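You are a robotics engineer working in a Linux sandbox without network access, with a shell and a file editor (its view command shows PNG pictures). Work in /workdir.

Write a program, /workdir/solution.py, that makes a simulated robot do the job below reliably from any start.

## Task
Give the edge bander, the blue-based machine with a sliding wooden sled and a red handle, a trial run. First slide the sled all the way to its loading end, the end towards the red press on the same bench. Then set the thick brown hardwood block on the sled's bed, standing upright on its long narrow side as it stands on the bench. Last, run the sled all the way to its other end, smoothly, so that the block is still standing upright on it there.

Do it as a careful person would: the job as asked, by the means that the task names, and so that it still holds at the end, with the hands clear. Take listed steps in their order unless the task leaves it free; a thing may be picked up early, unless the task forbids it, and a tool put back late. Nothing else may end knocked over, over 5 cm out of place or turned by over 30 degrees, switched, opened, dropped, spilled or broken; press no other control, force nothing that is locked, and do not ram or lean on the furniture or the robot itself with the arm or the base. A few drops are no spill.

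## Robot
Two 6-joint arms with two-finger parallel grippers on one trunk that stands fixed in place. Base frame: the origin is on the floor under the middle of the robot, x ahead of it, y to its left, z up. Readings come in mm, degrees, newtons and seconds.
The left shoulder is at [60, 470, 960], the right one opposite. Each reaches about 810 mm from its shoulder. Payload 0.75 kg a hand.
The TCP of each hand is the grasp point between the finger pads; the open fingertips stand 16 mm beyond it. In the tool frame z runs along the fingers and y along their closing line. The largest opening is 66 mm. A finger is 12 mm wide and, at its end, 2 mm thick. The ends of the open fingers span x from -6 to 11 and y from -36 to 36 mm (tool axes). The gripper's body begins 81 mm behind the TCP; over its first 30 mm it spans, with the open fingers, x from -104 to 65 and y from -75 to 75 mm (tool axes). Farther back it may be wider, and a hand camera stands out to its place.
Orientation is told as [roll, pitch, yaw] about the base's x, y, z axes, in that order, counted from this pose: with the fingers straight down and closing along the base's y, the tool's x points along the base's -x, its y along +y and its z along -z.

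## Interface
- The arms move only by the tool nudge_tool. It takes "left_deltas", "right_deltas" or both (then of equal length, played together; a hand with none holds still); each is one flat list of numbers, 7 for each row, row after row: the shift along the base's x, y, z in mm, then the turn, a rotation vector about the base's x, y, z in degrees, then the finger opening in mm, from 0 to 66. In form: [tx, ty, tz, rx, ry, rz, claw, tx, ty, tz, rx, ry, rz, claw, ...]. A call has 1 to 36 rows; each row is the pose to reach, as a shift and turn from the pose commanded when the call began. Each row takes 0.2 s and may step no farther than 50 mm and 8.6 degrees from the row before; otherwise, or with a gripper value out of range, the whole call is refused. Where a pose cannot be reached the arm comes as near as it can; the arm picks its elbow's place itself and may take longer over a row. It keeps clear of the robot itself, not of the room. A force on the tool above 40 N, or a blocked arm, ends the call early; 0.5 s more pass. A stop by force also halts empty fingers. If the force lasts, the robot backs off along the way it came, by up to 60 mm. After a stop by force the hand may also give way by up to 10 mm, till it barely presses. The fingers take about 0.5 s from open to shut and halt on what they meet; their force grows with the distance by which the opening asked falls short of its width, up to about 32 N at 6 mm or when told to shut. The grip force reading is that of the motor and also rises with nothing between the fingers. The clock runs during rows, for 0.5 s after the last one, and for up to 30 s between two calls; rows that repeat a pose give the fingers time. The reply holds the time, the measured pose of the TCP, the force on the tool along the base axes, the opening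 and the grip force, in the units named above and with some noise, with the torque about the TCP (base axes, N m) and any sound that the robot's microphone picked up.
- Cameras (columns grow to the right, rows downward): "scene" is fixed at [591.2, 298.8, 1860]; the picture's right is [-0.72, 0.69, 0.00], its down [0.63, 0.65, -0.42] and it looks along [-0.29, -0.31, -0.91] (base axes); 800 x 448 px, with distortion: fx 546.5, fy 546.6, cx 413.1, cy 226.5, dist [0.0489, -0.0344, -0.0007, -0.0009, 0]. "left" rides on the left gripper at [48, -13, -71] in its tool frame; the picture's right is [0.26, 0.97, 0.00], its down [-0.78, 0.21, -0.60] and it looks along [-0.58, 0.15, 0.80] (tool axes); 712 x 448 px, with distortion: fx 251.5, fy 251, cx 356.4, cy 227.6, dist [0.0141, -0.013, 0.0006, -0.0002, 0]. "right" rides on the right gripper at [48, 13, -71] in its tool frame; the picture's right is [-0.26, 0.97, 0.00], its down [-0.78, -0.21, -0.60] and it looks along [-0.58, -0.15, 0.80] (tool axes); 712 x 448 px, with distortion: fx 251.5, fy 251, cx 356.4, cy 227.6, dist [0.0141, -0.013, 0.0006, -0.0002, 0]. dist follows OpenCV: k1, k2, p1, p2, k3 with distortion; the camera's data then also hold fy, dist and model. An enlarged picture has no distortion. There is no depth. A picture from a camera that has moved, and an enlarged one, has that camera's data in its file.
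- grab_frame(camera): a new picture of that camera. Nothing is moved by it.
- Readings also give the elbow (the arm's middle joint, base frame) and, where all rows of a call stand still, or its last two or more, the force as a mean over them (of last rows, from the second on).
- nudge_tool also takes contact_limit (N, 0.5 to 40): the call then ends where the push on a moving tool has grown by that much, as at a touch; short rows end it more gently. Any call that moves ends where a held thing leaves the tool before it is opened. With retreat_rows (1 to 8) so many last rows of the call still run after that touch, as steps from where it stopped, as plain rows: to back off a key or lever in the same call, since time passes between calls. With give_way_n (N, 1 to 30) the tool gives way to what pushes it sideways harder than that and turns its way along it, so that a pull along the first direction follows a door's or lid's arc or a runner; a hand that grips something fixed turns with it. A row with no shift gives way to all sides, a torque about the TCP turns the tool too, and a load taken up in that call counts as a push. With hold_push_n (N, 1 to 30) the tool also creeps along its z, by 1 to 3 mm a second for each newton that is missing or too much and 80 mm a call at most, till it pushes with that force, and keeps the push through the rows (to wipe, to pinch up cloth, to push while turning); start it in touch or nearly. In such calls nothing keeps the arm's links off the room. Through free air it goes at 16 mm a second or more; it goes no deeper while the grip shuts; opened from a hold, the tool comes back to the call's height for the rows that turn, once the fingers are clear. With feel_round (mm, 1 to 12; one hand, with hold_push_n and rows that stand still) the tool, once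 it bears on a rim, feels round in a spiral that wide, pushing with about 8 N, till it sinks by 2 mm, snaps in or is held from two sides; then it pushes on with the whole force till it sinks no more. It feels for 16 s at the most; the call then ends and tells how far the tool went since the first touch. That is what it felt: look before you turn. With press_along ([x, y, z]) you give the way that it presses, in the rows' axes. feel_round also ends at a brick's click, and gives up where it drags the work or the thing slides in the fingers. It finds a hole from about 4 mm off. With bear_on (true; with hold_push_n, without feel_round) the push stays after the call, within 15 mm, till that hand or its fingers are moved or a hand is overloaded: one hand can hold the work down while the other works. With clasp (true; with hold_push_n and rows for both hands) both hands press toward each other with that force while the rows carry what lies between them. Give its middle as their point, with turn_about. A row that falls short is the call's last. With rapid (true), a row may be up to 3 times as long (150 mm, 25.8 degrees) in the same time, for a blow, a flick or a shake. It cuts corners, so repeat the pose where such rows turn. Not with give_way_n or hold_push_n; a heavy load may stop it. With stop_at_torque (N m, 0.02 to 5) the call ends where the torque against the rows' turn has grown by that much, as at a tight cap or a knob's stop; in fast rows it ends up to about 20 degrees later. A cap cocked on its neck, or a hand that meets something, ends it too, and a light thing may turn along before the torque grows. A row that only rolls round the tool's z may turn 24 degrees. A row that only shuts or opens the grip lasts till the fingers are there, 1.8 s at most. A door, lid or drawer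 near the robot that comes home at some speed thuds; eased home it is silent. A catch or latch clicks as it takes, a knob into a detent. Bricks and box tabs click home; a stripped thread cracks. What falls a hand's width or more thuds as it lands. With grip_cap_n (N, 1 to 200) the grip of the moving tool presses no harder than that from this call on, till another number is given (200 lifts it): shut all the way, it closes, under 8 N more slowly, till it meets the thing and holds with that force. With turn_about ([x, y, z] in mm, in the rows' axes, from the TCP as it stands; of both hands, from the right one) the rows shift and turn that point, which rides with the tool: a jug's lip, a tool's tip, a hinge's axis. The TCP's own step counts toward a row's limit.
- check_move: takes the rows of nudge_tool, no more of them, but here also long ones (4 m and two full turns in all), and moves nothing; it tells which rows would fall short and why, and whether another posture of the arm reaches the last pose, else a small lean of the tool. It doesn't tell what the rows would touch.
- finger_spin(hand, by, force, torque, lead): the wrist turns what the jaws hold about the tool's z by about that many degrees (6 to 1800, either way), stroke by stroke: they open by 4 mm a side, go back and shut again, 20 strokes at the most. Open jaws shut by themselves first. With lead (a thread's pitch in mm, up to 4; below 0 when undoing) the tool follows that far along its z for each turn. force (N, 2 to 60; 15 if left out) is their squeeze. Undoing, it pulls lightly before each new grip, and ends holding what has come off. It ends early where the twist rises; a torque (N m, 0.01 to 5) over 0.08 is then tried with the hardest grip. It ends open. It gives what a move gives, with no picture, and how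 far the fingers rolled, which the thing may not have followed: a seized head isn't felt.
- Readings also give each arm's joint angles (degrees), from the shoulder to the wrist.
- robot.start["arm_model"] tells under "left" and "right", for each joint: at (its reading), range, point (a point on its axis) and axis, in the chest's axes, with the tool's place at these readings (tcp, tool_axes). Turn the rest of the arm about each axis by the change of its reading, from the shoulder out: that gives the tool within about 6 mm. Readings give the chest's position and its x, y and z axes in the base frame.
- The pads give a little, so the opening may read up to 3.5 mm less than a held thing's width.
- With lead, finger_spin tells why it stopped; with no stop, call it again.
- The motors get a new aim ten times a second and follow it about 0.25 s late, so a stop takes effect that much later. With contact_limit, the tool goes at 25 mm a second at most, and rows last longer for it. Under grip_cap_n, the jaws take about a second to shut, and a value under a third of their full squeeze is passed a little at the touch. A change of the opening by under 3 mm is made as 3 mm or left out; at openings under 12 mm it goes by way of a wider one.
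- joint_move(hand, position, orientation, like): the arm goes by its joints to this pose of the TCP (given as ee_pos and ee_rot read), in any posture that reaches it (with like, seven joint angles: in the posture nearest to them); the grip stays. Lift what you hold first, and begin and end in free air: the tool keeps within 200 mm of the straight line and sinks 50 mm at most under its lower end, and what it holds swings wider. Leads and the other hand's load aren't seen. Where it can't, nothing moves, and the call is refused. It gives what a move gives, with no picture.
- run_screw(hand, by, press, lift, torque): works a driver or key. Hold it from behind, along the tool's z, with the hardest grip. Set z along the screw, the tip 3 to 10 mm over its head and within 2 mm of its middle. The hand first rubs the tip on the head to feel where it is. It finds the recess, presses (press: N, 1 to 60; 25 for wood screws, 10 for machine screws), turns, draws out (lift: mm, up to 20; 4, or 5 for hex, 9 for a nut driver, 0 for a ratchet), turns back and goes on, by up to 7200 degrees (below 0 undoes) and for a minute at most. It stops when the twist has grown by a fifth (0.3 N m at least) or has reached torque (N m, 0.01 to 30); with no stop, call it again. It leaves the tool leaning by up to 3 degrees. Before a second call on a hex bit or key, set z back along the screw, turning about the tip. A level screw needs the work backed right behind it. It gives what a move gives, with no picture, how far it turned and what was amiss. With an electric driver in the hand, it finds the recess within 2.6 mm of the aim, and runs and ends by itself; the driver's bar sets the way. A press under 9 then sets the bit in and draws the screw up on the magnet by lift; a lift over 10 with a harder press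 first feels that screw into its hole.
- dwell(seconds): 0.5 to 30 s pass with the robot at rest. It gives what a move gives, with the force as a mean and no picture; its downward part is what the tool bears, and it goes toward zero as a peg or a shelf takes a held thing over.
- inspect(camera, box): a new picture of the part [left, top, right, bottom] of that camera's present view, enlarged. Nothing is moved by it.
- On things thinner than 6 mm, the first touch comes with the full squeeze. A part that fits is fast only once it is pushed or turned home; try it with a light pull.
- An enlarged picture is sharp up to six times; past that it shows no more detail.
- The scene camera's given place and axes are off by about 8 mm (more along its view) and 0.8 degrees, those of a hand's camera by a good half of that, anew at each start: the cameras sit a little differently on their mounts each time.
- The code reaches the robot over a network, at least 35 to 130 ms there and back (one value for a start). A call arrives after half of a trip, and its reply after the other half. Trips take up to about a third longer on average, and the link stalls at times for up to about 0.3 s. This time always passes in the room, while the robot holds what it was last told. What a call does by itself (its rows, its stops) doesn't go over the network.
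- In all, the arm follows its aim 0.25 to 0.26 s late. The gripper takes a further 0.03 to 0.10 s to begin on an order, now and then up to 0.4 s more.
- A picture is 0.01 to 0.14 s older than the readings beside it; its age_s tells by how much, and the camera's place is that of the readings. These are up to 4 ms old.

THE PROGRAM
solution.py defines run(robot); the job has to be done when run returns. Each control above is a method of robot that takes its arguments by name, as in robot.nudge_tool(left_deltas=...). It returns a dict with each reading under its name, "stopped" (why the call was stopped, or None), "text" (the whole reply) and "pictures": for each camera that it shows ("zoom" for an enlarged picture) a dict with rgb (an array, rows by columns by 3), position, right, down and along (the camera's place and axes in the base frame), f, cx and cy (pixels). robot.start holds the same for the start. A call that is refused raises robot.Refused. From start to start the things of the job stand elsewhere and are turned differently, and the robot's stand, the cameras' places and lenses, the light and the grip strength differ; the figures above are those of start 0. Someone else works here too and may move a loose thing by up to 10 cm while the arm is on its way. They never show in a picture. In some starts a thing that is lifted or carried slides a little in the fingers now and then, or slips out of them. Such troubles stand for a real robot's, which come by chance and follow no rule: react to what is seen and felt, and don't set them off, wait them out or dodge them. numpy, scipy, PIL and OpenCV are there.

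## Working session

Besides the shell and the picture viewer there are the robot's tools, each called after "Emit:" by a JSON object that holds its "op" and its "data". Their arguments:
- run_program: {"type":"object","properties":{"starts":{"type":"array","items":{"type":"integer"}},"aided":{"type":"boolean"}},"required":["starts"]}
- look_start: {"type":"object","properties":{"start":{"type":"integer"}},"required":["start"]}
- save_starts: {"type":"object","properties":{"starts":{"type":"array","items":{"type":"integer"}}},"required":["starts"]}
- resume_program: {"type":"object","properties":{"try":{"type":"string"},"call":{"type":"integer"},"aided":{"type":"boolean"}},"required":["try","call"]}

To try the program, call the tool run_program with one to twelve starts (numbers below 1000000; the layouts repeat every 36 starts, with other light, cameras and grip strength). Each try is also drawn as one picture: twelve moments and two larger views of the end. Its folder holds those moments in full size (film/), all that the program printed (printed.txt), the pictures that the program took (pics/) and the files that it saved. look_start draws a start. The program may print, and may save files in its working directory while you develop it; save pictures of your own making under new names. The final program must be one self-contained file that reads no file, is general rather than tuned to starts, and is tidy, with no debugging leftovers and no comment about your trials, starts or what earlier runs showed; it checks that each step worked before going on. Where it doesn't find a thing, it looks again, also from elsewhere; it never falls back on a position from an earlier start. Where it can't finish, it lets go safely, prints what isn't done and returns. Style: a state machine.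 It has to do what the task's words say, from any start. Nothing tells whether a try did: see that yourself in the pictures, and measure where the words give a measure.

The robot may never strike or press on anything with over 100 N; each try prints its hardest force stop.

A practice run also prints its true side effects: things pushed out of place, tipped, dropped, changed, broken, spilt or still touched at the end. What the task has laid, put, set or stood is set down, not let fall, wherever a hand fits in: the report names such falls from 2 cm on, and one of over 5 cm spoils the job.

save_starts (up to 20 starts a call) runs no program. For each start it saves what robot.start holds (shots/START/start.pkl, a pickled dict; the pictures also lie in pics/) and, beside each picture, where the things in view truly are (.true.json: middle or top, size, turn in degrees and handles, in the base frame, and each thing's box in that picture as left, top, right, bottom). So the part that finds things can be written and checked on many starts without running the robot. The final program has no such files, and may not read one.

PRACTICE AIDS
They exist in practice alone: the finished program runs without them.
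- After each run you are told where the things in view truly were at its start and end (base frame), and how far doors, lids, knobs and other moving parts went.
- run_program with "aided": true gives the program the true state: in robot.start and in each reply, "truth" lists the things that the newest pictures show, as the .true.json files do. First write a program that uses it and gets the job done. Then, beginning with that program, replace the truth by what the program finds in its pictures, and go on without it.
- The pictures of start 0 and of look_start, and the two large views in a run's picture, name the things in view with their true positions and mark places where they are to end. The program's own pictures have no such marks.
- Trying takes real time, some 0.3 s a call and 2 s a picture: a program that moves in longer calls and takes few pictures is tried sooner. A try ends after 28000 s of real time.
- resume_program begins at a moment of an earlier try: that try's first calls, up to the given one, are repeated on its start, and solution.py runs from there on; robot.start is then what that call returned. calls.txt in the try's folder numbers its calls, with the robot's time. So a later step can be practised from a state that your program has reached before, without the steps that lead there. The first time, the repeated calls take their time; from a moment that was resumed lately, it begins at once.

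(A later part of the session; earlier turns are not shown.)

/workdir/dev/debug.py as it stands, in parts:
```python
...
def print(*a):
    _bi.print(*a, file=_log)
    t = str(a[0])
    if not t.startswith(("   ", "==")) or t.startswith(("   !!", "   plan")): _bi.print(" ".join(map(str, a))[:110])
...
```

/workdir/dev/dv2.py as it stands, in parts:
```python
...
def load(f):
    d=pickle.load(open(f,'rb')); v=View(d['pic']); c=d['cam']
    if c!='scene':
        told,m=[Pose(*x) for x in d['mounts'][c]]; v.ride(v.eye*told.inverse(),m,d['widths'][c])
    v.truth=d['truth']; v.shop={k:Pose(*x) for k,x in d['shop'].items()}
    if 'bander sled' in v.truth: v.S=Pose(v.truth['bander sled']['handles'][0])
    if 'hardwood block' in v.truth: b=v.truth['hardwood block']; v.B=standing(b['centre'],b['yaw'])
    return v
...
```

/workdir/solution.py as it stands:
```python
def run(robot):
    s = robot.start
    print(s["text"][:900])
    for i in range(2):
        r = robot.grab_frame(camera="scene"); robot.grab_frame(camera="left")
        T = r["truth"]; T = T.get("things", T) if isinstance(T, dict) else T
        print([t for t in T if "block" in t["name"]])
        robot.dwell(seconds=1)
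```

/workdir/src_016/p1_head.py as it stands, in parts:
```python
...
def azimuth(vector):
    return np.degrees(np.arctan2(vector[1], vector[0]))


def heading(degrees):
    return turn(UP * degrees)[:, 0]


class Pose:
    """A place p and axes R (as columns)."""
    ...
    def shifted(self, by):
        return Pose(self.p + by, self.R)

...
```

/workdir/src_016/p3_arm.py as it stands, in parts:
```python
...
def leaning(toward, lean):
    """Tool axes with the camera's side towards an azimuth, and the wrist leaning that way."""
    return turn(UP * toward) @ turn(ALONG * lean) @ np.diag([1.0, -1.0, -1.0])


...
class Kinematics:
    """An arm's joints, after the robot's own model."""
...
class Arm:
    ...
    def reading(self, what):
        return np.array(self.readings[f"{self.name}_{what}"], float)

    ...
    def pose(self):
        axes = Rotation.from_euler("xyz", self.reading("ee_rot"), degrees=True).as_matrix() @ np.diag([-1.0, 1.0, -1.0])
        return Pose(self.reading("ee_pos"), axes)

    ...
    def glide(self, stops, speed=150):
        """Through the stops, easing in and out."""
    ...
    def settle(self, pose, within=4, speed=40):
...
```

```bash
cd /workdir && cat > dev/mkexp.py <<'E'
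import sys,glob,pickle,json,numpy as np
lib=''.join(open(f).read()+'\n' for f in sorted(glob.glob('/workdir/src/p[1-4]*.py')))
r=pickle.load(open('/workdir/shots/0/start.pkl','rb'))
am=json.loads(json.dumps(r['arm_model'],default=lambda x:np.asarray(x).tolist()))
pre=f'''
np.set_printoptions(precision=1, suppress=True, linewidth=220)
AM={am!r}
class X: pass
def mk(robot,name="left"):
    a=Arm.__new__(Arm); a.robot,a.name,a.readings=robot,name,dict(robot.start)
    a.chest=Pose([0,0,960]); a.joints=Kinematics(AM[name],a.chest); a.aim=a.pose; a.opening=0.0 if a.reading("width")<5 else OPEN
    return a
def truth(robot,cam="scene"):
    T=robot.grab_frame(camera=cam)["truth"]; T=T.get("things",T) if isinstance(T,dict) else T
    return next((t for t in T if "block" in t["name"]),None)
def say(a,tag="",cam="scene"):
    b=truth(a.robot,cam); print(tag,"tip",a.pose.out([0,0,16]),"lag",a.pose.p-a.aim.p,"F",a.reading("contact_force"),"w",a.reading("width"),b and (b["centre"],b["yaw"],b["tilt"]))
    return b
'''
open('/workdir/solution.py','w').write(lib+pre+open(sys.argv[1]).read())
E
cat > dev/e1.py <<'E'
def at(tip,R): return Pose(np.array(tip)-R[:,2]*16,R)
def run(robot):
    a=mk(robot); a.opening=50
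    b=say(a); c=np.array(b["centre"]); u=heading(b["yaw"]-90)
    R=leaning(azimuth(-u),35)
    start=c-u*42.5+UP*8
    a.glide([a.aim.shifted(UP*40),at(start-u*25+UP*100,R),at(start-u*25,R)],120); a.settle(at(start-u*25,R),within=2)
    say(a,"ready","left")
    a.glide([a.aim.shifted(u*22)],30); say(a,"touch")
    for i in range(6):
        a.glide([a.aim.shifted(u*7+UP*7)],20); say(a,i)
E
python3 dev/mkexp.py dev/e1.py
```

```text
(no output)
```

Emit:
{"op": "resume_program", "data": {"try": "016_start1014", "call": 72, "aided": true}}

```text
start 1014: the program ran to its end; ended at 178 s after 20 calls; force stops 0; side effects: vice block tipped; bander sled was not taken as far as it goes; picture: runs/019_start1014/film.png
truly, at the start (base frame, mm): bander sled middle [546.0, -127.0, 909.0], slid to 120.0 (shut 0.0, open 280.0); hardwood block middle [458.0, 280.0, 892.0], turned 92.0 degrees; bander sled bed top [574.0, -133.0, 910.0], turned -90.0 degrees; glue roller middle [650.0, -162.0, 936.0], turned to -0.0 degrees (shut 0.0, open 360.0); glue roller arm middle [672.0, -162.0, 967.0], slid to -0.0 (shut 0.0, open 30.0); bander heater switch middle [672.0, -318.0, 955.0], turned to -24.0 degrees (shut -24.0, open 24.0)
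truly, at the end (base frame, mm): bander sled middle [546.0, -7.0, 909.0], slid to 0.0 (shut 0.0, open 280.0); hardwood block middle [415.0, 284.0, 870.0], turned 92.0 degrees; bander sled bed top [574.0, -13.0, 910.0], turned -90.0 degrees; press heater switch middle [522.0, 505.0, 915.0], turned to -24.0 degrees (shut -24.0, open 24.0); glue roller middle [650.0, -162.0, 936.0], turned to -0.0 degrees (shut 0.0, open 360.0); glue roller arm middle [672.0, -162.0, 967.0], slid to -0.0 (shut 0.0, open 30.0); plywood core middle [713.0, 330.0, 859.0], turned -90.0 degrees; bander heater switch middle [672.0, -318.0, 955.0], turned to -24.0 degrees (shut -24.0, open 24.0)
truly, parts that move: bander sled slides from 0 (shut) to 280 (open) mm: 120 at the start, 0 to 120 on the way, 0 at the end; glue roller turns from 0 (shut) to 360 (open) degrees: -0 at the start, -0 to -0 on the way, -0 at the end; glue roller arm slides from 0 (shut) to 30 (open) mm: -0 at the start, -0 to -0 on the way, -0 at the end; bander heater switch turns from -24 (shut) to 24 (open) degrees: -24 at the start, -24 to -24 on the way, -24 at the end; press heater switch turns from -24 (shut) to 24 (open) degrees: -24 at the start, -24 to -24 on the way, -24 at the end
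 tip [458.  296.6 946.5] lag [0. 0. 0.] F [-0.8  0.9 -0.7] w 0.0 ([397.0, 283.0, 870.0], 93.0, 90)
ready tip [329.5 279.4 876.2] lag [ 1.2 -0.6  8.1] F [ 0.8 -2.7  6.3] w 49.9 ([397.0, 283.0, 870.0], 93.0, 90)
touch tip [347.9 284.5 873.6] lag [-2.3  3.3  5.5] F [-9.7  7.1  3.2] w 49.9 ([397.0, 283.0, 870.0], 93.0, 90)
0 tip [354.1 283.  877.8] lag [-3.   1.5  2.7] F [-7.1  7.4 -2.2] w 49.9 ([400.0, 283.0, 870.0], 92.0, 90)
1 tip [360.1 283.1 882.7] lag [-3.9  1.2  0.7] F [-5.9  4.8 -4.4] w 49.9 ([406.0, 284.0, 870.0], 91.0, 90)
2 tip [367.6 283.4 888.9] lag [-3.4  1.1 -0.1] F [-4.1  4.3 -5.8] w 49.9 ([413.0, 284.0, 870.0], 92.0, 90)
3 tip [374.3 284.3 894.6] lag [-3.7  1.5 -1.4] F [-3.4  3.3 -7.4] w 49.9 ([415.0, 284.0, 870.0], 92.0, 90)
4 tip [381.9 285.8 901. ] lag [-3.   2.7 -2. ] F [-3.5  2.  -6.8] w 49.9 ([415.0, 284.0, 870.0], 92.0, 90)
5 tip [388.  284.7 907.6] lag [-3.9  1.2 -2.4] F [-3.1  2.3 -7.5] w 49.9 ([415.0, 284.0, 870.0], 92.0, 90)
```

```bash
cd /workdir && ls && cat build.sh && wc -l src/*.py && diff -r src src_016 && echo same && ls runs | tail -30
```

```text
build.sh
dev
pics
runs
shots
solution.py
src
src_010
src_016
start0
#!/bin/bash
cd /workdir
python3 - "$1" <<'P'
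import glob,sys
s='\n\n\n'.join(open(f).read().strip('\n') for f in sorted(glob.glob('src/p*.py')))+'\n'
if sys.argv[1]=='debug': s+=open('dev/debug.py').read()
open('solution.py','w').write(s)
compile(s,'solution.py','exec')
P
  127 src/p1_head.py
  382 src/p2_vision.py
  192 src/p3_arm.py
  149 src/p4_plan.py
  439 src/p5_job.py
 1289 total
same
014_start234
014_start236
014_start237
014_start238
014_start239
014_start240
014_start243
014_start244
014_start245
015_start217
015_start246
015_start247
015_start249
015_start250
015_start251
016_start1008
016_start1011
016_start1014
016_start1016
016_start1019
016_start1022
016_start1027
016_start1030
016_start1033
016_start1034
016_start1038
016_start1042
017_start1014
018_start1014
019_start1014
```

```bash
cd /workdir && cat src/p1_head.py src/p3_arm.py
```

```text
"""Trial run of the edge bander: sled to the loading end, block onto its bed, sled to the far end.

The right hand works the sled and watches the loading; the left hand carries the block.
Things are located by fitting their outlines to the pictures. Units: mm, degrees, newtons.
"""
from collections import Counter, namedtuple
from copy import copy
from enum import Enum, auto
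from itertools import islice, product

import cv2
import numpy as np
from scipy.spatial.transform import Rotation

ACROSS, ALONG, UP = np.eye(3)

# The sled's frame: origin in the middle of the handle's bar, x into the machine, y towards the
# sled's end stop, z up. The machine's frame is that of the sled at its loading end.
# Boxes are given by their lowest and highest corners.
TRAVEL = 280.0
BED_Z, BENCH_Z = -6.0, -66.0
HANDLE_RADIUS, HANDLE_LEG, HANDLE_BEND = 6.8, 60.0, 13.0
SLED_BOXES = np.array([[[43, -129.5, -14], [208, 129.5, BED_Z]],
                       [[43, -129.5, BED_Z], [61, 121.5, 12]],
                       [[43, 121.5, BED_Z], [168, 129.5, 8]]])
HANDLE_BOX = np.array([[-7, -67, -7], [43, 67, 7]])
FOOT_BOXES = np.array([[[8, -470, BENCH_Z], [410, 190, -54]],
                       [[18, -450, -54], [238, 170, -16]]])
TOWER_BOXES = np.array([[[225, -450, BENCH_Z], [400, -25, 130]],
                        [[176, -250, BED_Z], [240, -120, 62]],
                        [[222, -40, BENCH_Z], [420, 160, 25]]])
FREE_BED = np.array([[61, -129.5], [176, 121.5]])

# The press's frame: origin on the bench, under the near corner of its dark control box.
PRESS_CONTROL = np.array([[0, 0, 20], [118, 95, 153]])
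PRESS_BOXES = np.array([PRESS_CONTROL, [[-22, 53, 0], [258, 505, 20]], [[-20, 55, 45], [0, 85, 85]],
                        [[13, 125, 0], [223, 465, 165]], [[58, 105, 0], [178, 505, 340]]])

BLOCK = np.array([160.0, 40.0, 85.0])
BLOCK_BOX = np.array([-BLOCK / 2, BLOCK / 2])
BLOCK_CORNERS = np.array([[x, y, z] for x in (-1, 1) for y in (-1, 1) for z in (-1, 1)]) * BLOCK / 2

OPEN = 66.0
CAMERA = np.array([48.0, 0.0, -71.0])
FINGER_EDGE = np.array([[17.2, 50.9, -23.6], [9.5, 33.0, 16.0], [-0.8, 33.0, 16.0], [-14.8, 36.7, -23.5]])


# ---------------------------------------------------------------- geometry

def unit(vector):
    vector = np.asarray(vector, float)
    return vector / np.maximum(np.linalg.norm(vector, axis=-1, keepdims=True), 1e-9)


def turn(vector):
    return Rotation.from_rotvec(vector, degrees=True).as_matrix()


def turn_vector(matrix):
    return Rotation.from_matrix(matrix).as_rotvec(degrees=True)


def azimuth(vector):
    return np.degrees(np.arctan2(vector[1], vector[0]))


def heading(degrees):
    return turn(UP * degrees)[:, 0]


class Pose:
    """A place p and axes R (as columns)."""

    def __init__(self, p, R=None):
        self.p = np.array(p, float)
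        self.R = np.eye(3) if R is None else np.array(R, float)

    def __mul__(self, other):
        return Pose(self.out(other.p), self.R @ other.R)

    def out(self, local):
        return np.asarray(local, float) @ self.R.T + self.p

    def into(self, world):
        return (np.asarray(world, float) - self.p) @ self.R

    def inverse(self):
        return Pose(-self.p @ self.R, self.R.T)

    def shifted(self, by):
        return Pose(self.p + by, self.R)

    def toward(self, other, part):
        return Pose(self.p + part * (other.p - self.p), turn(part * turn_vector(other.R @ self.R.T)) @ self.R)

    def apart(self, other):
        """Distance and angle to another pose."""
        return np.linalg.norm(other.p - self.p), np.linalg.norm(turn_vector(other.R @ self.R.T))


def standing(point, yaw):
    return Pose(point, turn(UP * yaw))


def tilt_of(pose):
    return np.degrees(np.arccos(np.clip(pose.R[2, 2], -1, 1)))


def ray_entry(eye, points, box):
    """Where the rays from the eye through the points enter the box: 1 is at the point, inf a miss."""
    direction = points - eye
    direction[np.abs(direction) < 1e-9] = 1e-9
    t = (np.asarray(box, float)[:, None] - eye) / direction
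    near, far = t.min(0).max(1), t.max(0).min(1)
    return np.where((near < far) & (far > 0), near, np.inf)


def box_distance(points, box):
    """Signed distance of points from a box."""
    beyond = np.maximum(box[0] - points, points - box[1])
    return np.linalg.norm(np.maximum(beyond, 0), axis=-1) + np.minimum(beyond.max(-1), 0)


def grid(*axes):
    return np.stack(np.meshgrid(*axes, indexing="ij"), -1).reshape(-1, len(axes)).astype(float)



# ---------------------------------------------------------------- arms

# The hand as balls in the tool's frame (x, y, z, radius): fingers, rail, camera, bracket, wrist.
HAND_BALLS = np.vstack([
    [[x, side * y, z, r] for side in (1, -1) for x, y, z, r in (
        (4, 34, 12, 5), (2, 40, -20, 15), (0, 48, -55, 24), (0, 45, -98, 28), (55, 14, -81, 14),
        (20, 70, -86, 6), (-20, 70, -86, 6), (20, 70, -110, 6), (-20, 70, -110, 6))],
    [[0, 0, -105, 24], [-45, 0, -103, 22], [-80, 0, -103, 26], [0, 0, -150, 40], [0, 0, -200, 42]]])
# The robot's own table and shoulder posts, in the chest's frame.
BODY_BOXES = np.array([[[-200, -570, -150], [190, 570, -70]],
                       [[-10, 400, -70], [130, 540, 40]], [[-10, -540, -70], [130, -400, 40]]])
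ROW_TIME, MOST_ROWS = 0.2, 34
MM_PER_DEGREE = 4.6
REACH_RESERVE, EASY_REACH = 15.0, 45.0


def leaning(toward, lean):
    """Tool axes with the camera's side towards an azimuth, and the wrist leaning that way."""
    return turn(UP * toward) @ turn(ALONG * lean) @ np.diag([1.0, -1.0, -1.0])


class Path:
    """Straight legs through poses. Turning counts as length too."""

    def __init__(self, stops):
        self.stops = stops
        legs = [a.apart(b) for a, b in zip(stops, stops[1:])]
        self.marks = np.cumsum([0] + [max(mm, degrees * MM_PER_DEGREE, 1e-3) for mm, degrees in legs])
        self.length = self.marks[-1]

    def at(self, length):
        leg = min(np.searchsorted(self.marks, length, "right"), len(self.stops) - 1) - 1
        return self.stops[leg].toward(self.stops[leg + 1], (length - self.marks[leg]) / np.diff(self.marks)[leg])

    def samples(self, spacing):
        return [self.at(length) for length in np.union1d(np.arange(0, self.length, spacing), self.marks)]


class Kinematics:
    """An arm's joints, after the robot's own model."""

    def __init__(self, model, chest):
        self.real = np.linalg.norm(model["axis"], axis=1) > 0.5
        self.rest, self.range = np.array(model["at"])[self.real], np.array(model["range"])[self.real]
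        self.axes, self.points = unit(model["axis"])[self.real] @ chest.R.T, chest.out(model["point"])[self.real]
        self.tool = chest * Pose(model["tcp"], Rotation.from_matrix(np.transpose(model["tool_axes"])).as_matrix())
        self.shoulder, elbow, wrist = self.points[[1, 2, 4]]
        self.span = np.linalg.norm(elbow - self.shoulder) + np.linalg.norm(wrist - elbow)
        self.wrist = self.tool.into(wrist)

    def forward(self, angles):
        """The tool, and a point on and the direction of each joint's axis."""
        R, p, points, axes = np.eye(3), np.zeros(3), [], []
        for axis, point, angle in zip(self.axes, self.points, np.radians(angles - self.rest)):
            points.append(R @ point + p)
            axes.append(R @ axis)
            R = R @ cv2.Rodrigues(axis * angle)[0]
            p = points[-1] - R @ point
        return Pose(p, R) * self.tool, np.array(points), np.array(axes)

    def reserve(self, pose):
        """How much farther the arm could stretch."""
        return self.span - np.linalg.norm(pose.out(self.wrist) - self.shoulder)

    def solve(self, pose, angles):
        """The joint angles for a pose, from nearby ones; None where it is out of reach."""
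        for _ in range(25):
            tool, points, axes = self.forward(angles)
            miss = np.r_[pose.p - tool.p, 200 * cv2.Rodrigues(pose.R @ tool.R.T)[0].ravel()]
            if np.linalg.norm(miss) < 1.5:
                return angles
            slopes = np.vstack([np.cross(axes, tool.p - points).T, 200 * axes.T])
            change = np.degrees(slopes.T @ np.linalg.solve(slopes @ slopes.T + 25 * np.eye(6), miss))
            angles = np.clip(angles + change * min(1, 20 / np.abs(change).max()), self.range[:, 0] + 3, self.range[:, 1] - 3)
        return None

    def balls(self, angles):
        """Hand and forearm as balls in the base frame."""
        tool, points, _ = self.forward(angles)
        forearm = np.linspace(points[4], points[2], 6)[1:]
        return np.vstack([np.c_[tool.out(HAND_BALLS[:, :3]), HAND_BALLS[:, 3]], np.c_[forearm, np.full(5, 38)]])


class Arm:
    """One arm with its camera. Its aim is the commanded pose, which the soft joints trail."""

    def __init__(self, robot, name, readings):
        self.robot, self.name, self.readings = robot, name, readings
        self.chest = Pose(readings["chest position"], np.transpose(readings["chest axes"]))
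        self.joints = Kinematics(readings["arm_model"][name], self.chest)
        self.aim, self.opening = self.pose, OPEN
        view = View(readings["pictures"][name])
        self.told_mount = self.pose.inverse() * view.eye
        fingers = fit(view, finger_outline, self.pose, eye_shift=5, eye_turn=0.5)
        self.mount = self.pose.inverse() * fingers.eye if merit(fingers) > 0.6 else self.told_mount

    def reading(self, what):
        return np.array(self.readings[f"{self.name}_{what}"], float)

    @property
    def pose(self):
        axes = Rotation.from_euler("xyz", self.reading("ee_rot"), degrees=True).as_matrix() @ np.diag([-1.0, 1.0, -1.0])
        return Pose(self.reading("ee_pos"), axes)

    @property
    def angles(self):
        return self.reading("joint angles")[self.joints.real]

    def look(self):
        view = View(self.robot.grab_frame(camera=self.name)["pictures"][self.name])
        view.ride(view.eye * self.told_mount.inverse(), self.mount, float(self.reading("width")))
        return view

    def viewpoint(self, target, side, rise, distance, lean):
        """The tool pose that puts the camera at this azimuth, elevation and distance from the target."""
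        axes = leaning(side, lean)
        axes = turn(UP * (side - azimuth(-axes @ self.mount.R[:, 2]))) @ axes
        eye = target + distance * (np.cos(np.radians(rise)) * heading(side) + np.sin(np.radians(rise)) * UP)
        return Pose(eye - axes @ self.mount.p, axes)

    def rows(self, poses):
        rows = [np.zeros(7)]
        for pose in poses:
            short = turn_vector(pose.R @ self.aim.R.T)
            way_round = min(short, short - 360 * unit(short), key=lambda way: np.linalg.norm(way - rows[-1][3:6]))
            rows.append(np.r_[pose.p - self.aim.p, way_round, self.opening])
        return {f"{self.name}_deltas": np.concatenate(rows[1:]).tolist()}

    def play(self, poses):
        """One row for each pose; False where the arm was stopped or fell short."""
        reply = self.robot.nudge_tool(**self.rows(poses))
        self.readings.update(reply)
        mm, degrees = self.pose.apart(poses[-1])
        arrived = not reply["stopped"] and mm < 40 and degrees < 10
        self.aim = poses[-1] if arrived else self.pose
        return arrived

    def can_follow(self, stops):
        poses = Path([self.aim] + stops)
        poses = poses.samples(max(40, poses.length / (MOST_ROWS - len(stops))))[1:]
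        return "would fall short" not in self.robot.check_move(**self.rows(poses))["text"]

    def glide(self, stops, speed=150):
        """Through the stops, easing in and out."""
        path, step = Path([self.aim] + stops), speed * ROW_TIME
        calls = int(np.ceil(path.length / min(step * (MOST_ROWS - 3), 120 * MM_PER_DEGREE)))
        count = int(np.ceil(path.length / calls / step)) + 3
        pace = np.minimum(1, np.minimum(np.arange(count) + 0.5, count - 0.5 - np.arange(count)) / 3)
        parts = np.r_[np.cumsum(pace) / pace.sum(), 1]
        return all(self.play([path.at(path.length * (call + part) / calls) for part in parts]) for call in range(calls))

    def with_lag(self, pose):
        """The aim that brings the tool to a pose if it goes on trailing as it does now."""
        now = self.pose
        return Pose(pose.p + self.aim.p - now.p, self.aim.R @ now.R.T @ pose.R)

    def settle(self, pose, within=4, speed=40):
        for _ in range(3):
            mm, degrees = self.pose.apart(pose)
            if mm < within and degrees < 3:
                break
            if not self.glide([self.with_lag(pose)], speed):
                return False
        return True

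    def rise_to(self, height):
        """Straight up; a little more is asked for, as a rising arm trails low."""
        for extra in (12, 3, 3):
            short = height - self.pose.p[2]
            if short > 5 and not self.glide([self.aim.shifted(UP * (short + extra))], 70):
                return False
        return True

    def creep(self, way, most):
        """Small steps until the tool stalls against something; False if it went on by the most."""
        trail = [self.pose.p @ way]
        while trail[-1] - trail[0] < most:
            if not self.play([self.aim.shifted(way * mm) for mm in (1, 2, 3, 3)]):
                return True
            trail.append(self.pose.p @ way)
            force = self.reading("contact_force")
            pressing = np.linalg.norm(force) > 30 and force @ way < -20 and trail[-1] - trail[-2] < 1
            if pressing or len(trail) > 3 and trail[-1] - trail[-4] < 4:
                return True
        return False

    def set_fingers(self, opening):
        """Opens or shuts on the spot; the width that is then read."""
        self.opening = opening
        self.play([self.aim] * 4)
        return float(self.reading("width"))
```

```bash
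cd /workdir && cat src/p5_job.py
```

```text
# ---------------------------------------------------------------- the job

class State(Enum):
    FIND_MACHINE = auto()
    MEASURE_SLED = auto()
    FIND_PRESS = auto()
    GRIP_HANDLE = auto()
    SLIDE_SLED = auto()
    RELEASE_HANDLE = auto()
    WATCH_BED = auto()
    CHECK_BED = auto()
    FIND_BLOCK = auto()
    APPROACH_BLOCK = auto()
    ALIGN_FINGERS = auto()
    GRIP_BLOCK = auto()
    LIFT_BLOCK = auto()
    CARRY_BLOCK = auto()
    LINE_UP_BLOCK = auto()
    SET_BLOCK = auto()
    PUT_BLOCK_BACK = auto()
    RELEASE_BLOCK = auto()
    CHECK_RESULT = auto()
    GIVE_UP = auto()
    DONE = auto()


MOST_VISITS, MOST_REGRIPS = 12, 3
FOUND, FOLLOWED = 0.68, 0.5
HANDLE_OPENING = 42.0
STEPS = ("the sled has not been slid to its loading end", "the block does not stand on the sled's bed",
         "the sled has not been run to its other end with the block standing on it")


class Job:
    """Each state is the method of its name, and returns the next state."""

    def __init__(self, robot):
        self.robot = robot
        readings = dict(robot.start)
        self.left, self.right = Arm(robot, "left", readings), Arm(robot, "right", readings)
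        self.shop = Workshop(self.left.chest)
        self.steps_done = 0
        self.press_side = None
        self.scene_eye = None
        self.stalled = False
        self.misses = self.slides = 0
        self.search = self.transfer = None
        self.hold = self.grip_view = None
        self.way_back = []
        self.load = None

    def run(self):
        state, visits = State.FIND_MACHINE, Counter()
        while state is not State.DONE:
            visits[state] += 1
            if visits[state] > MOST_VISITS:
                state = State.GIVE_UP
            try:
                state = getattr(self, state.name.lower())()
            except self.robot.Refused as refusal:
                print("A call was refused:", refusal)
                state = State.DONE if state is State.GIVE_UP else State.GIVE_UP
        print("Not done: " + "; ".join(STEPS[self.steps_done:]) + "." if self.steps_done < len(STEPS) else "Done.")

    # ------------------------------------------------------------ moving and looking

    def travel(self, arm, goal):
        stops = self.shop.route(arm, goal)
        return bool(stops) and arm.glide(stops)

    def park(self, arm):
        side = np.sign(arm.joints.shoulder[1])
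        return self.travel(arm, Pose(arm.joints.shoulder + [210, -side * 40, 170], leaning(180, 0)))

    def aim_camera(self, arm, target, side, rise, distance):
        """Brings a hand's camera to that side of the target, leaning the hand as reach and room allow."""
        for lean in np.array([0, 10, -10, 20]) + 66 - rise:
            goal = arm.viewpoint(target, side, rise, distance, lean)
            if arm.joints.reserve(goal) > REACH_RESERVE and self.travel(arm, goal):
                return True
        return False

    def scene(self):
        view = View(self.robot.grab_frame(camera="scene")["pictures"]["scene"])
        view.eye = self.scene_eye or view.eye
        return view

    def sled_end(self, side):
        return self.shop.machine * Pose(ALONG * TRAVEL * min(side, 0))

    # ------------------------------------------------------------ the machine and the press

    def machine_views(self):
        yield self.scene()
        self.park(self.left)
        self.park(self.right)
        yield self.scene()
        for arm, y in ((self.right, -150), (self.left, 150), (self.right, -450), (self.left, 450)):
            if self.travel(arm, self.shop.chest * Pose([330, y, 190], leaning(180, 20))):
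                yield arm.look()
                self.park(arm)

    def find_machine(self):
        for view in self.machine_views():
            sled = find_sled(view, self.shop.chest.p[2] + np.arange(-220, 81, 60))
            if merit(sled) > FOUND:
                view.eye = sled.eye
                machine = find_machine(view, sled.pose)
                if machine.quality > 0.4:
                    self.shop.sled, self.shop.machine = sled.pose, machine.pose
                    return State.MEASURE_SLED
        return State.GIVE_UP

    def measure_sled(self):
        change = self.see_sled(12) if self.hover_at_handle() else None
        if change is None:
            self.park(self.right)
            return State.FIND_MACHINE
        self.shop.machine = self.shop.machine.shifted(change)
        return State.GRIP_HANDLE if self.shop.press else State.FIND_PRESS

    def find_press(self):
        machine = self.shop.machine
        for arm, end, side in ((self.left, 1, 215), (self.left, 1, 245), (self.left, 1, 180), (self.right, -1, 145)):
            beyond = machine.out([110, FOOT_BOXES[0, (end + 1) // 2, 1] + end * 270, BENCH_Z + 75])
            if not self.aim_camera(arm, beyond, side, 38, 300):
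                continue
            view = arm.look()
            red = red_on_bench(view, machine, end)
            if len(red) > 100:
                self.press_side = end
                found = find_press(view, machine, red[np.argmin(machine.into(red)[:, :2].sum(1))])
                if merit(found) > FOLLOWED:
                    self.shop.press = Pose([*found.pose.p[:2], machine.p[2] + BENCH_Z], machine.R)
                    return State.GRIP_HANDLE
        return State.GIVE_UP

    # ------------------------------------------------------------ the sled

    def handle_grasp(self, back):
        """The tool across the handle's bar, leaning away from the machine, and drawn back by so much."""
        return self.shop.sled * Pose([0, -20, 4], turn(-20 * ALONG) @ leaning(270, 0)) * Pose(-UP * back)

    def see_sled(self, doubt):
        """Updates the sled's place from the right hand's camera; how far that moved it, or None."""
        view = self.right.look()
        if self.load:
            view = view.without(self.shop.sled * self.load, BLOCK_BOX)
        found = fit(view, sled_outline, self.shop.sled, eye_turn=3.5, shift=doubt)
        if merit(found) < FOLLOWED:
            return None
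        change, self.shop.sled = found.pose.p - self.shop.sled.p, found.pose
        return change

    def hover_at_handle(self):
        self.right.opening = HANDLE_OPENING
        goal = self.handle_grasp(115)
        return self.right.pose.apart(goal)[0] < 20 or self.travel(self.right, goal)

    def grip_handle(self):
        arm, self.stalled = self.right, False
        if not self.hover_at_handle() or not arm.glide([arm.with_lag(self.handle_grasp(55))], 60) or self.see_sled(5) is None:
            return State.RELEASE_HANDLE
        if not arm.glide([arm.with_lag(self.handle_grasp(0))], 60) or not arm.settle(self.handle_grasp(0), within=6):
            return State.RELEASE_HANDLE
        return State.SLIDE_SLED if 6 < arm.set_fingers(0) < 18 else State.RELEASE_HANDLE

    def slide_sled(self):
        arm, shop = self.right, self.shop
        side = self.press_side if self.steps_done == 0 else -self.press_side
        way, start = side * shop.machine.R[:, 1], arm.pose.p
        distance = (self.sled_end(side).p - shop.sled.p) @ way
        if distance > 8:
            arm.glide([arm.aim.shifted(way * (distance - 4))], 48)
        self.stalled = arm.creep(way, 30)
        shop.sled = shop.sled.shifted(way * ((arm.pose.p - start) @ way))
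        shop.block = shop.sled * self.load if self.load else shop.block
        return State.RELEASE_HANDLE

    def release_handle(self):
        arm, shop = self.right, self.shop
        arm.set_fingers(HANDLE_OPENING)
        arm.glide([arm.aim * Pose(-UP * 115)], 90)
        if self.see_sled((3, 10, 3)) is None:
            return State.FIND_MACHINE
        side = self.press_side if self.steps_done == 0 else -self.press_side
        short = side * shop.sled.into(self.sled_end(side).p)[1]
        if not self.stalled or short > 10:
            return State.GRIP_HANDLE
        if self.steps_done:
            return State.CHECK_RESULT
        shop.machine = shop.machine.shifted(shop.sled.p - self.sled_end(side).p)
        self.steps_done = 1
        return State.WATCH_BED

    def watch_bed(self):
        """Sets the right hand's camera beside the bed, and trues the scene camera on the sled."""
        self.aim_at_bed()
        found = fit(self.scene(), sled_outline, self.shop.sled, eye_shift=8, eye_turn=0.8)
        if merit(found) > FOLLOWED:
            self.scene_eye = found.eye
        return State.CHECK_BED

    def aim_at_bed(self):
        self.right.opening = OPEN
        return self.aim_camera(self.right, self.shop.sled.out([100, 10, 60]), 219, 32, 270)

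    def bed_views(self, block):
        """The pictures that show the sled in its place, with their cameras trued on it."""
        for look, doubts in ((self.right.look, dict(eye_turn=3.5, eye_shift=3)), (self.scene, dict(eye_shift=3, eye_turn=0.3))):
            view = look()
            sled = fit(view.without(block, BLOCK_BOX), sled_outline, self.shop.sled, **doubts)
            if merit(sled) > FOLLOWED:
                view.eye, view.tool = sled.eye, None
                yield view

    def on_bed(self, block):
        """Whether the block's foot is level with the free part of the bed, and inside it."""
        foot = self.shop.sled.into(block.out(BLOCK_CORNERS[BLOCK_CORNERS[:, 2] < 0]))
        return np.all(box_distance(foot[:, :2], FREE_BED) < 5) and np.all(np.abs(foot[:, 2] - BED_Z) < 14)

    def see_bed(self):
        """Whether the sled is in its place, and the block if that stands upright on or at the bed."""
        usual, sled_seen = self.shop.sled * standing([*BED_PLACES[0][:2], BED_Z + BLOCK[2] / 2], 90), False
        for view in self.bed_views(usual):
            sled_seen, found = True, find_block(view, self.shop.machine, usual.p)
            if merit(found) > FOUND and is_hardwood(view, found.pose):
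                return True, found.pose
        return sled_seen, None

    def check_bed(self):
        self.park(self.left)
        sled_seen, self.shop.block = self.see_bed()
        self.search, self.load = self.block_views(), None
        if not sled_seen:
            self.steps_done = 0
            return State.FIND_MACHINE
        if not self.shop.block:
            return State.FIND_BLOCK
        if not self.on_bed(self.shop.block):
            return State.APPROACH_BLOCK
        self.steps_done, self.load = 2, self.shop.sled.inverse() * self.shop.block
        return State.GRIP_HANDLE

    # ------------------------------------------------------------ taking the block

    def block_views(self):
        for _ in range(2):
            yield self.scene()
            for y, side, rise in ((330, 190, 55), (300, 240, 50), (380, 140, 55), (80, 140, 50), (560, 180, 55)):
                if self.aim_camera(self.left, self.shop.machine.out([30, y, BENCH_Z + 40]), side, rise, 300):
                    yield self.left.look()
            self.park(self.left)

    def find_block(self):
        """Goes on through the viewpoints, so that each new attempt looks from elsewhere."""
        for view in self.search:
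            found = find_block(view, self.shop.machine)
            if merit(found) > FOUND:
                self.shop.block = found.pose
                return State.APPROACH_BLOCK
        return State.GIVE_UP

    def plan_transfer(self):
        plans = islice(self.shop.plans(self.left, detour=self.misses >= 2), 20)
        return next((way for way, stops in plans if self.left.can_follow(stops)), None)

    def see_block(self, expected, search=False):
        """The block as the left hand's camera shows it, and that camera's true turn from its reading."""
        view = self.left.look()
        found = fit(view, block_outline, expected, eye_turn=(3, 3, 0), shift=(10, 10, 5), spin=(0, 0, 4))
        if search and merit(found) < FOUND:
            found = max(found, find_block(view, self.shop.machine, expected.p), key=merit)
        if merit(found) < FOUND - 0.1:
            return None, None
        flipped = found.pose.R[:, 0] @ expected.R[:, 0] < 0
        return found.pose * standing([0, 0, 0], 180 * flipped), found.eye.R @ view.eye.R.T

    def approach_block(self):
        self.transfer = self.plan_transfer()
        if self.transfer is None:
            return State.FIND_BLOCK
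        block = self.transfer.block
        arrived = self.travel(self.left, self.shop.approach(block, self.transfer.grip)[0])
        seen = arrived and self.see_block(block, search=True)[0]
        if not seen:
            self.misses += 1
            return State.FIND_BLOCK
        self.shop.block = Pose([*seen.p[:2], block.p[2]], seen.R)
        mm, degrees = self.shop.block.apart(block)
        if mm > 18 or degrees > 10:
            return State.APPROACH_BLOCK
        self.transfer = self.transfer._replace(block=self.shop.block)
        return State.ALIGN_FINGERS

    def align_fingers(self):
        """Brings the open fingers just over the block, corrects by sight, and lowers them round it."""
        arm, block, bias = self.left, self.transfer.block, np.eye(3)

        def go_to(stage, speed):
            goal = self.shop.approach(block, self.transfer.grip)[stage]
            goal = Pose(goal.p, bias.T @ goal.R)
            return arm.glide([arm.with_lag(goal)], speed) and (stage < 2 or arm.settle(goal, within=6))

        for _ in range(3):
            seen, bias = self.see_block(block) if go_to(1, 100) else (None, None)
            if not seen or seen.apart(self.transfer.block)[0] > 35 or seen.apart(self.transfer.block)[1] > 12:
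                break
            block, change = seen, seen.apart(block)[0]
            if change < 8:
                if not go_to(2, 50):
                    break
                self.hold = block.inverse() * arm.pose
                return State.GRIP_BLOCK
        self.misses += 1
        arm.glide([arm.aim.shifted(UP * 70)], 60)
        return State.FIND_BLOCK

    def holds_block(self):
        return BLOCK[1] - 7 < self.left.reading("width") < BLOCK[1] + 5

    def grip_block(self):
        self.left.set_fingers(0)
        self.hold, self.shop.block = Pose(self.hold.p * [1, 0, 1], self.hold.R), None
        if not self.holds_block():
            return State.RELEASE_BLOCK
        self.misses, self.way_back, self.grip_view = 0, [], self.left.look()
        return State.LIFT_BLOCK

    def has_slid(self):
        """Whether the hand's camera sees past the block where it did not when it was gripped."""
        slid = uncovered(self.grip_view, self.left.look(), self.grip_view.tool * self.hold.inverse()) > 0.25
        self.slides += slid
        return slid and self.slides <= MOST_REGRIPS

    def lift_block(self):
        arm = self.left
        start, rise = arm.pose.p[2], self.transfer.carry[0].p[2] - self.transfer.block.p[2]
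        for height in np.linspace(start, start + rise, 1 + round(rise / CARRY_GAP))[1:]:
            risen = arm.rise_to(height)
            if not self.holds_block():
                return State.RELEASE_BLOCK
            if not risen or self.has_slid():
                return State.PUT_BLOCK_BACK
        return State.CARRY_BLOCK

    # ------------------------------------------------------------ setting the block down

    def carry_block(self):
        arm = self.left
        stops = [arm.pose] + [pose * self.hold for pose in self.transfer.carry[1:]]
        moved = arm.glide([arm.with_lag(stop) for stop in stops[1:]], 110)
        self.way_back = stops[:1 + np.argmin([Path([arm.pose, stop]).length for stop in stops])][::-1]
        if not self.holds_block():
            return State.RELEASE_BLOCK
        return State.LINE_UP_BLOCK if moved else State.PUT_BLOCK_BACK

    def held_block(self):
        """Where the block in the fingers is; over the bed by sight, and None if the sled is gone."""
        block = self.left.pose * self.hold.inverse()
        if not self.on_bed(self.transfer.target):
            return block
        sled_seen = False
        for view in self.bed_views(block):
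            sled_seen = True
            for shift, spin in ((7, 4), (14, (4, 12, 5))):
                found = fit(view, block_outline, block, shift=shift, spin=spin)
                if merit(found) > FOUND - 0.1:
                    self.hold = found.pose.inverse() * self.left.pose
                    return found.pose
        return block if sled_seen else None

    def gap_under(self, block):
        return block.out(BLOCK_CORNERS)[:, 2].min() - self.transfer.target.out(BLOCK_CORNERS)[:, 2].min()

    def line_up_block(self):
        arm, target, block = self.left, self.transfer.target, self.held_block()
        if not block:
            return State.PUT_BLOCK_BACK
        shift, swing = (target.p - block.p) * [1, 1, 0], azimuth(target.R.T @ block.R[:, 0])
        if np.linalg.norm(shift) > 8 or abs(swing) > 5:
            arm.glide([Pose(arm.aim.p + shift + UP * max(0, 35 - self.gap_under(block)), turn(-UP * swing) @ arm.aim.R)], 40)
        return State.SET_BLOCK if self.holds_block() else State.RELEASE_BLOCK

    def set_block(self):
        arm, stalled = self.left, False
        for _ in range(4):
            gap = self.gap_under(self.held_block() or arm.pose * self.hold.inverse())
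            if stalled and gap < 4:
                break
            if gap > 15:
                arm.glide([arm.aim.shifted(-UP * (gap - 10))], 40)
            stalled = arm.creep(-UP, 30)
            if not self.holds_block():
                break
        return State.RELEASE_BLOCK

    def put_block_back(self):
        """Takes the block back the way it came, and feels it down: it may hang lower than it was gripped."""
        arm = self.left
        if self.way_back:
            arm.glide([arm.with_lag(stop) for stop in self.way_back], 110)
        height = (arm.pose * self.hold.inverse()).p[2] - self.transfer.block.p[2]
        if self.holds_block() and arm.glide([arm.aim.shifted(-UP * max(25, height - 45))], 40):
            arm.creep(-UP, 80)
            arm.creep(-UP, 60)
        return State.RELEASE_BLOCK

    def release_block(self):
        arm = self.left
        arm.set_fingers(OPEN)
        back = unit(arm.pose.R[:, 0] * [1, 1, 0])
        arm.glide([arm.aim.shifted(back * 35 + UP * 80)], 60)
        self.hold = None
        return State.CHECK_BED

    # ------------------------------------------------------------ the end

    def check_result(self):
        self.aim_at_bed()
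        block = self.see_bed()[1]
        self.steps_done = 3 if block and self.on_bed(block) else 1
        self.park(self.right)
        return State.DONE

    def give_up(self):
        if self.hold and self.holds_block():
            self.put_block_back()
        for arm, opening in ((self.left, OPEN), (self.right, HANDLE_OPENING)):
            if arm.opening < opening:
                arm.set_fingers(opening)
                arm.glide([arm.aim.shifted(UP * 90)], 60)
            self.park(arm)
        return State.DONE


def run(robot):
    Job(robot).run()
```

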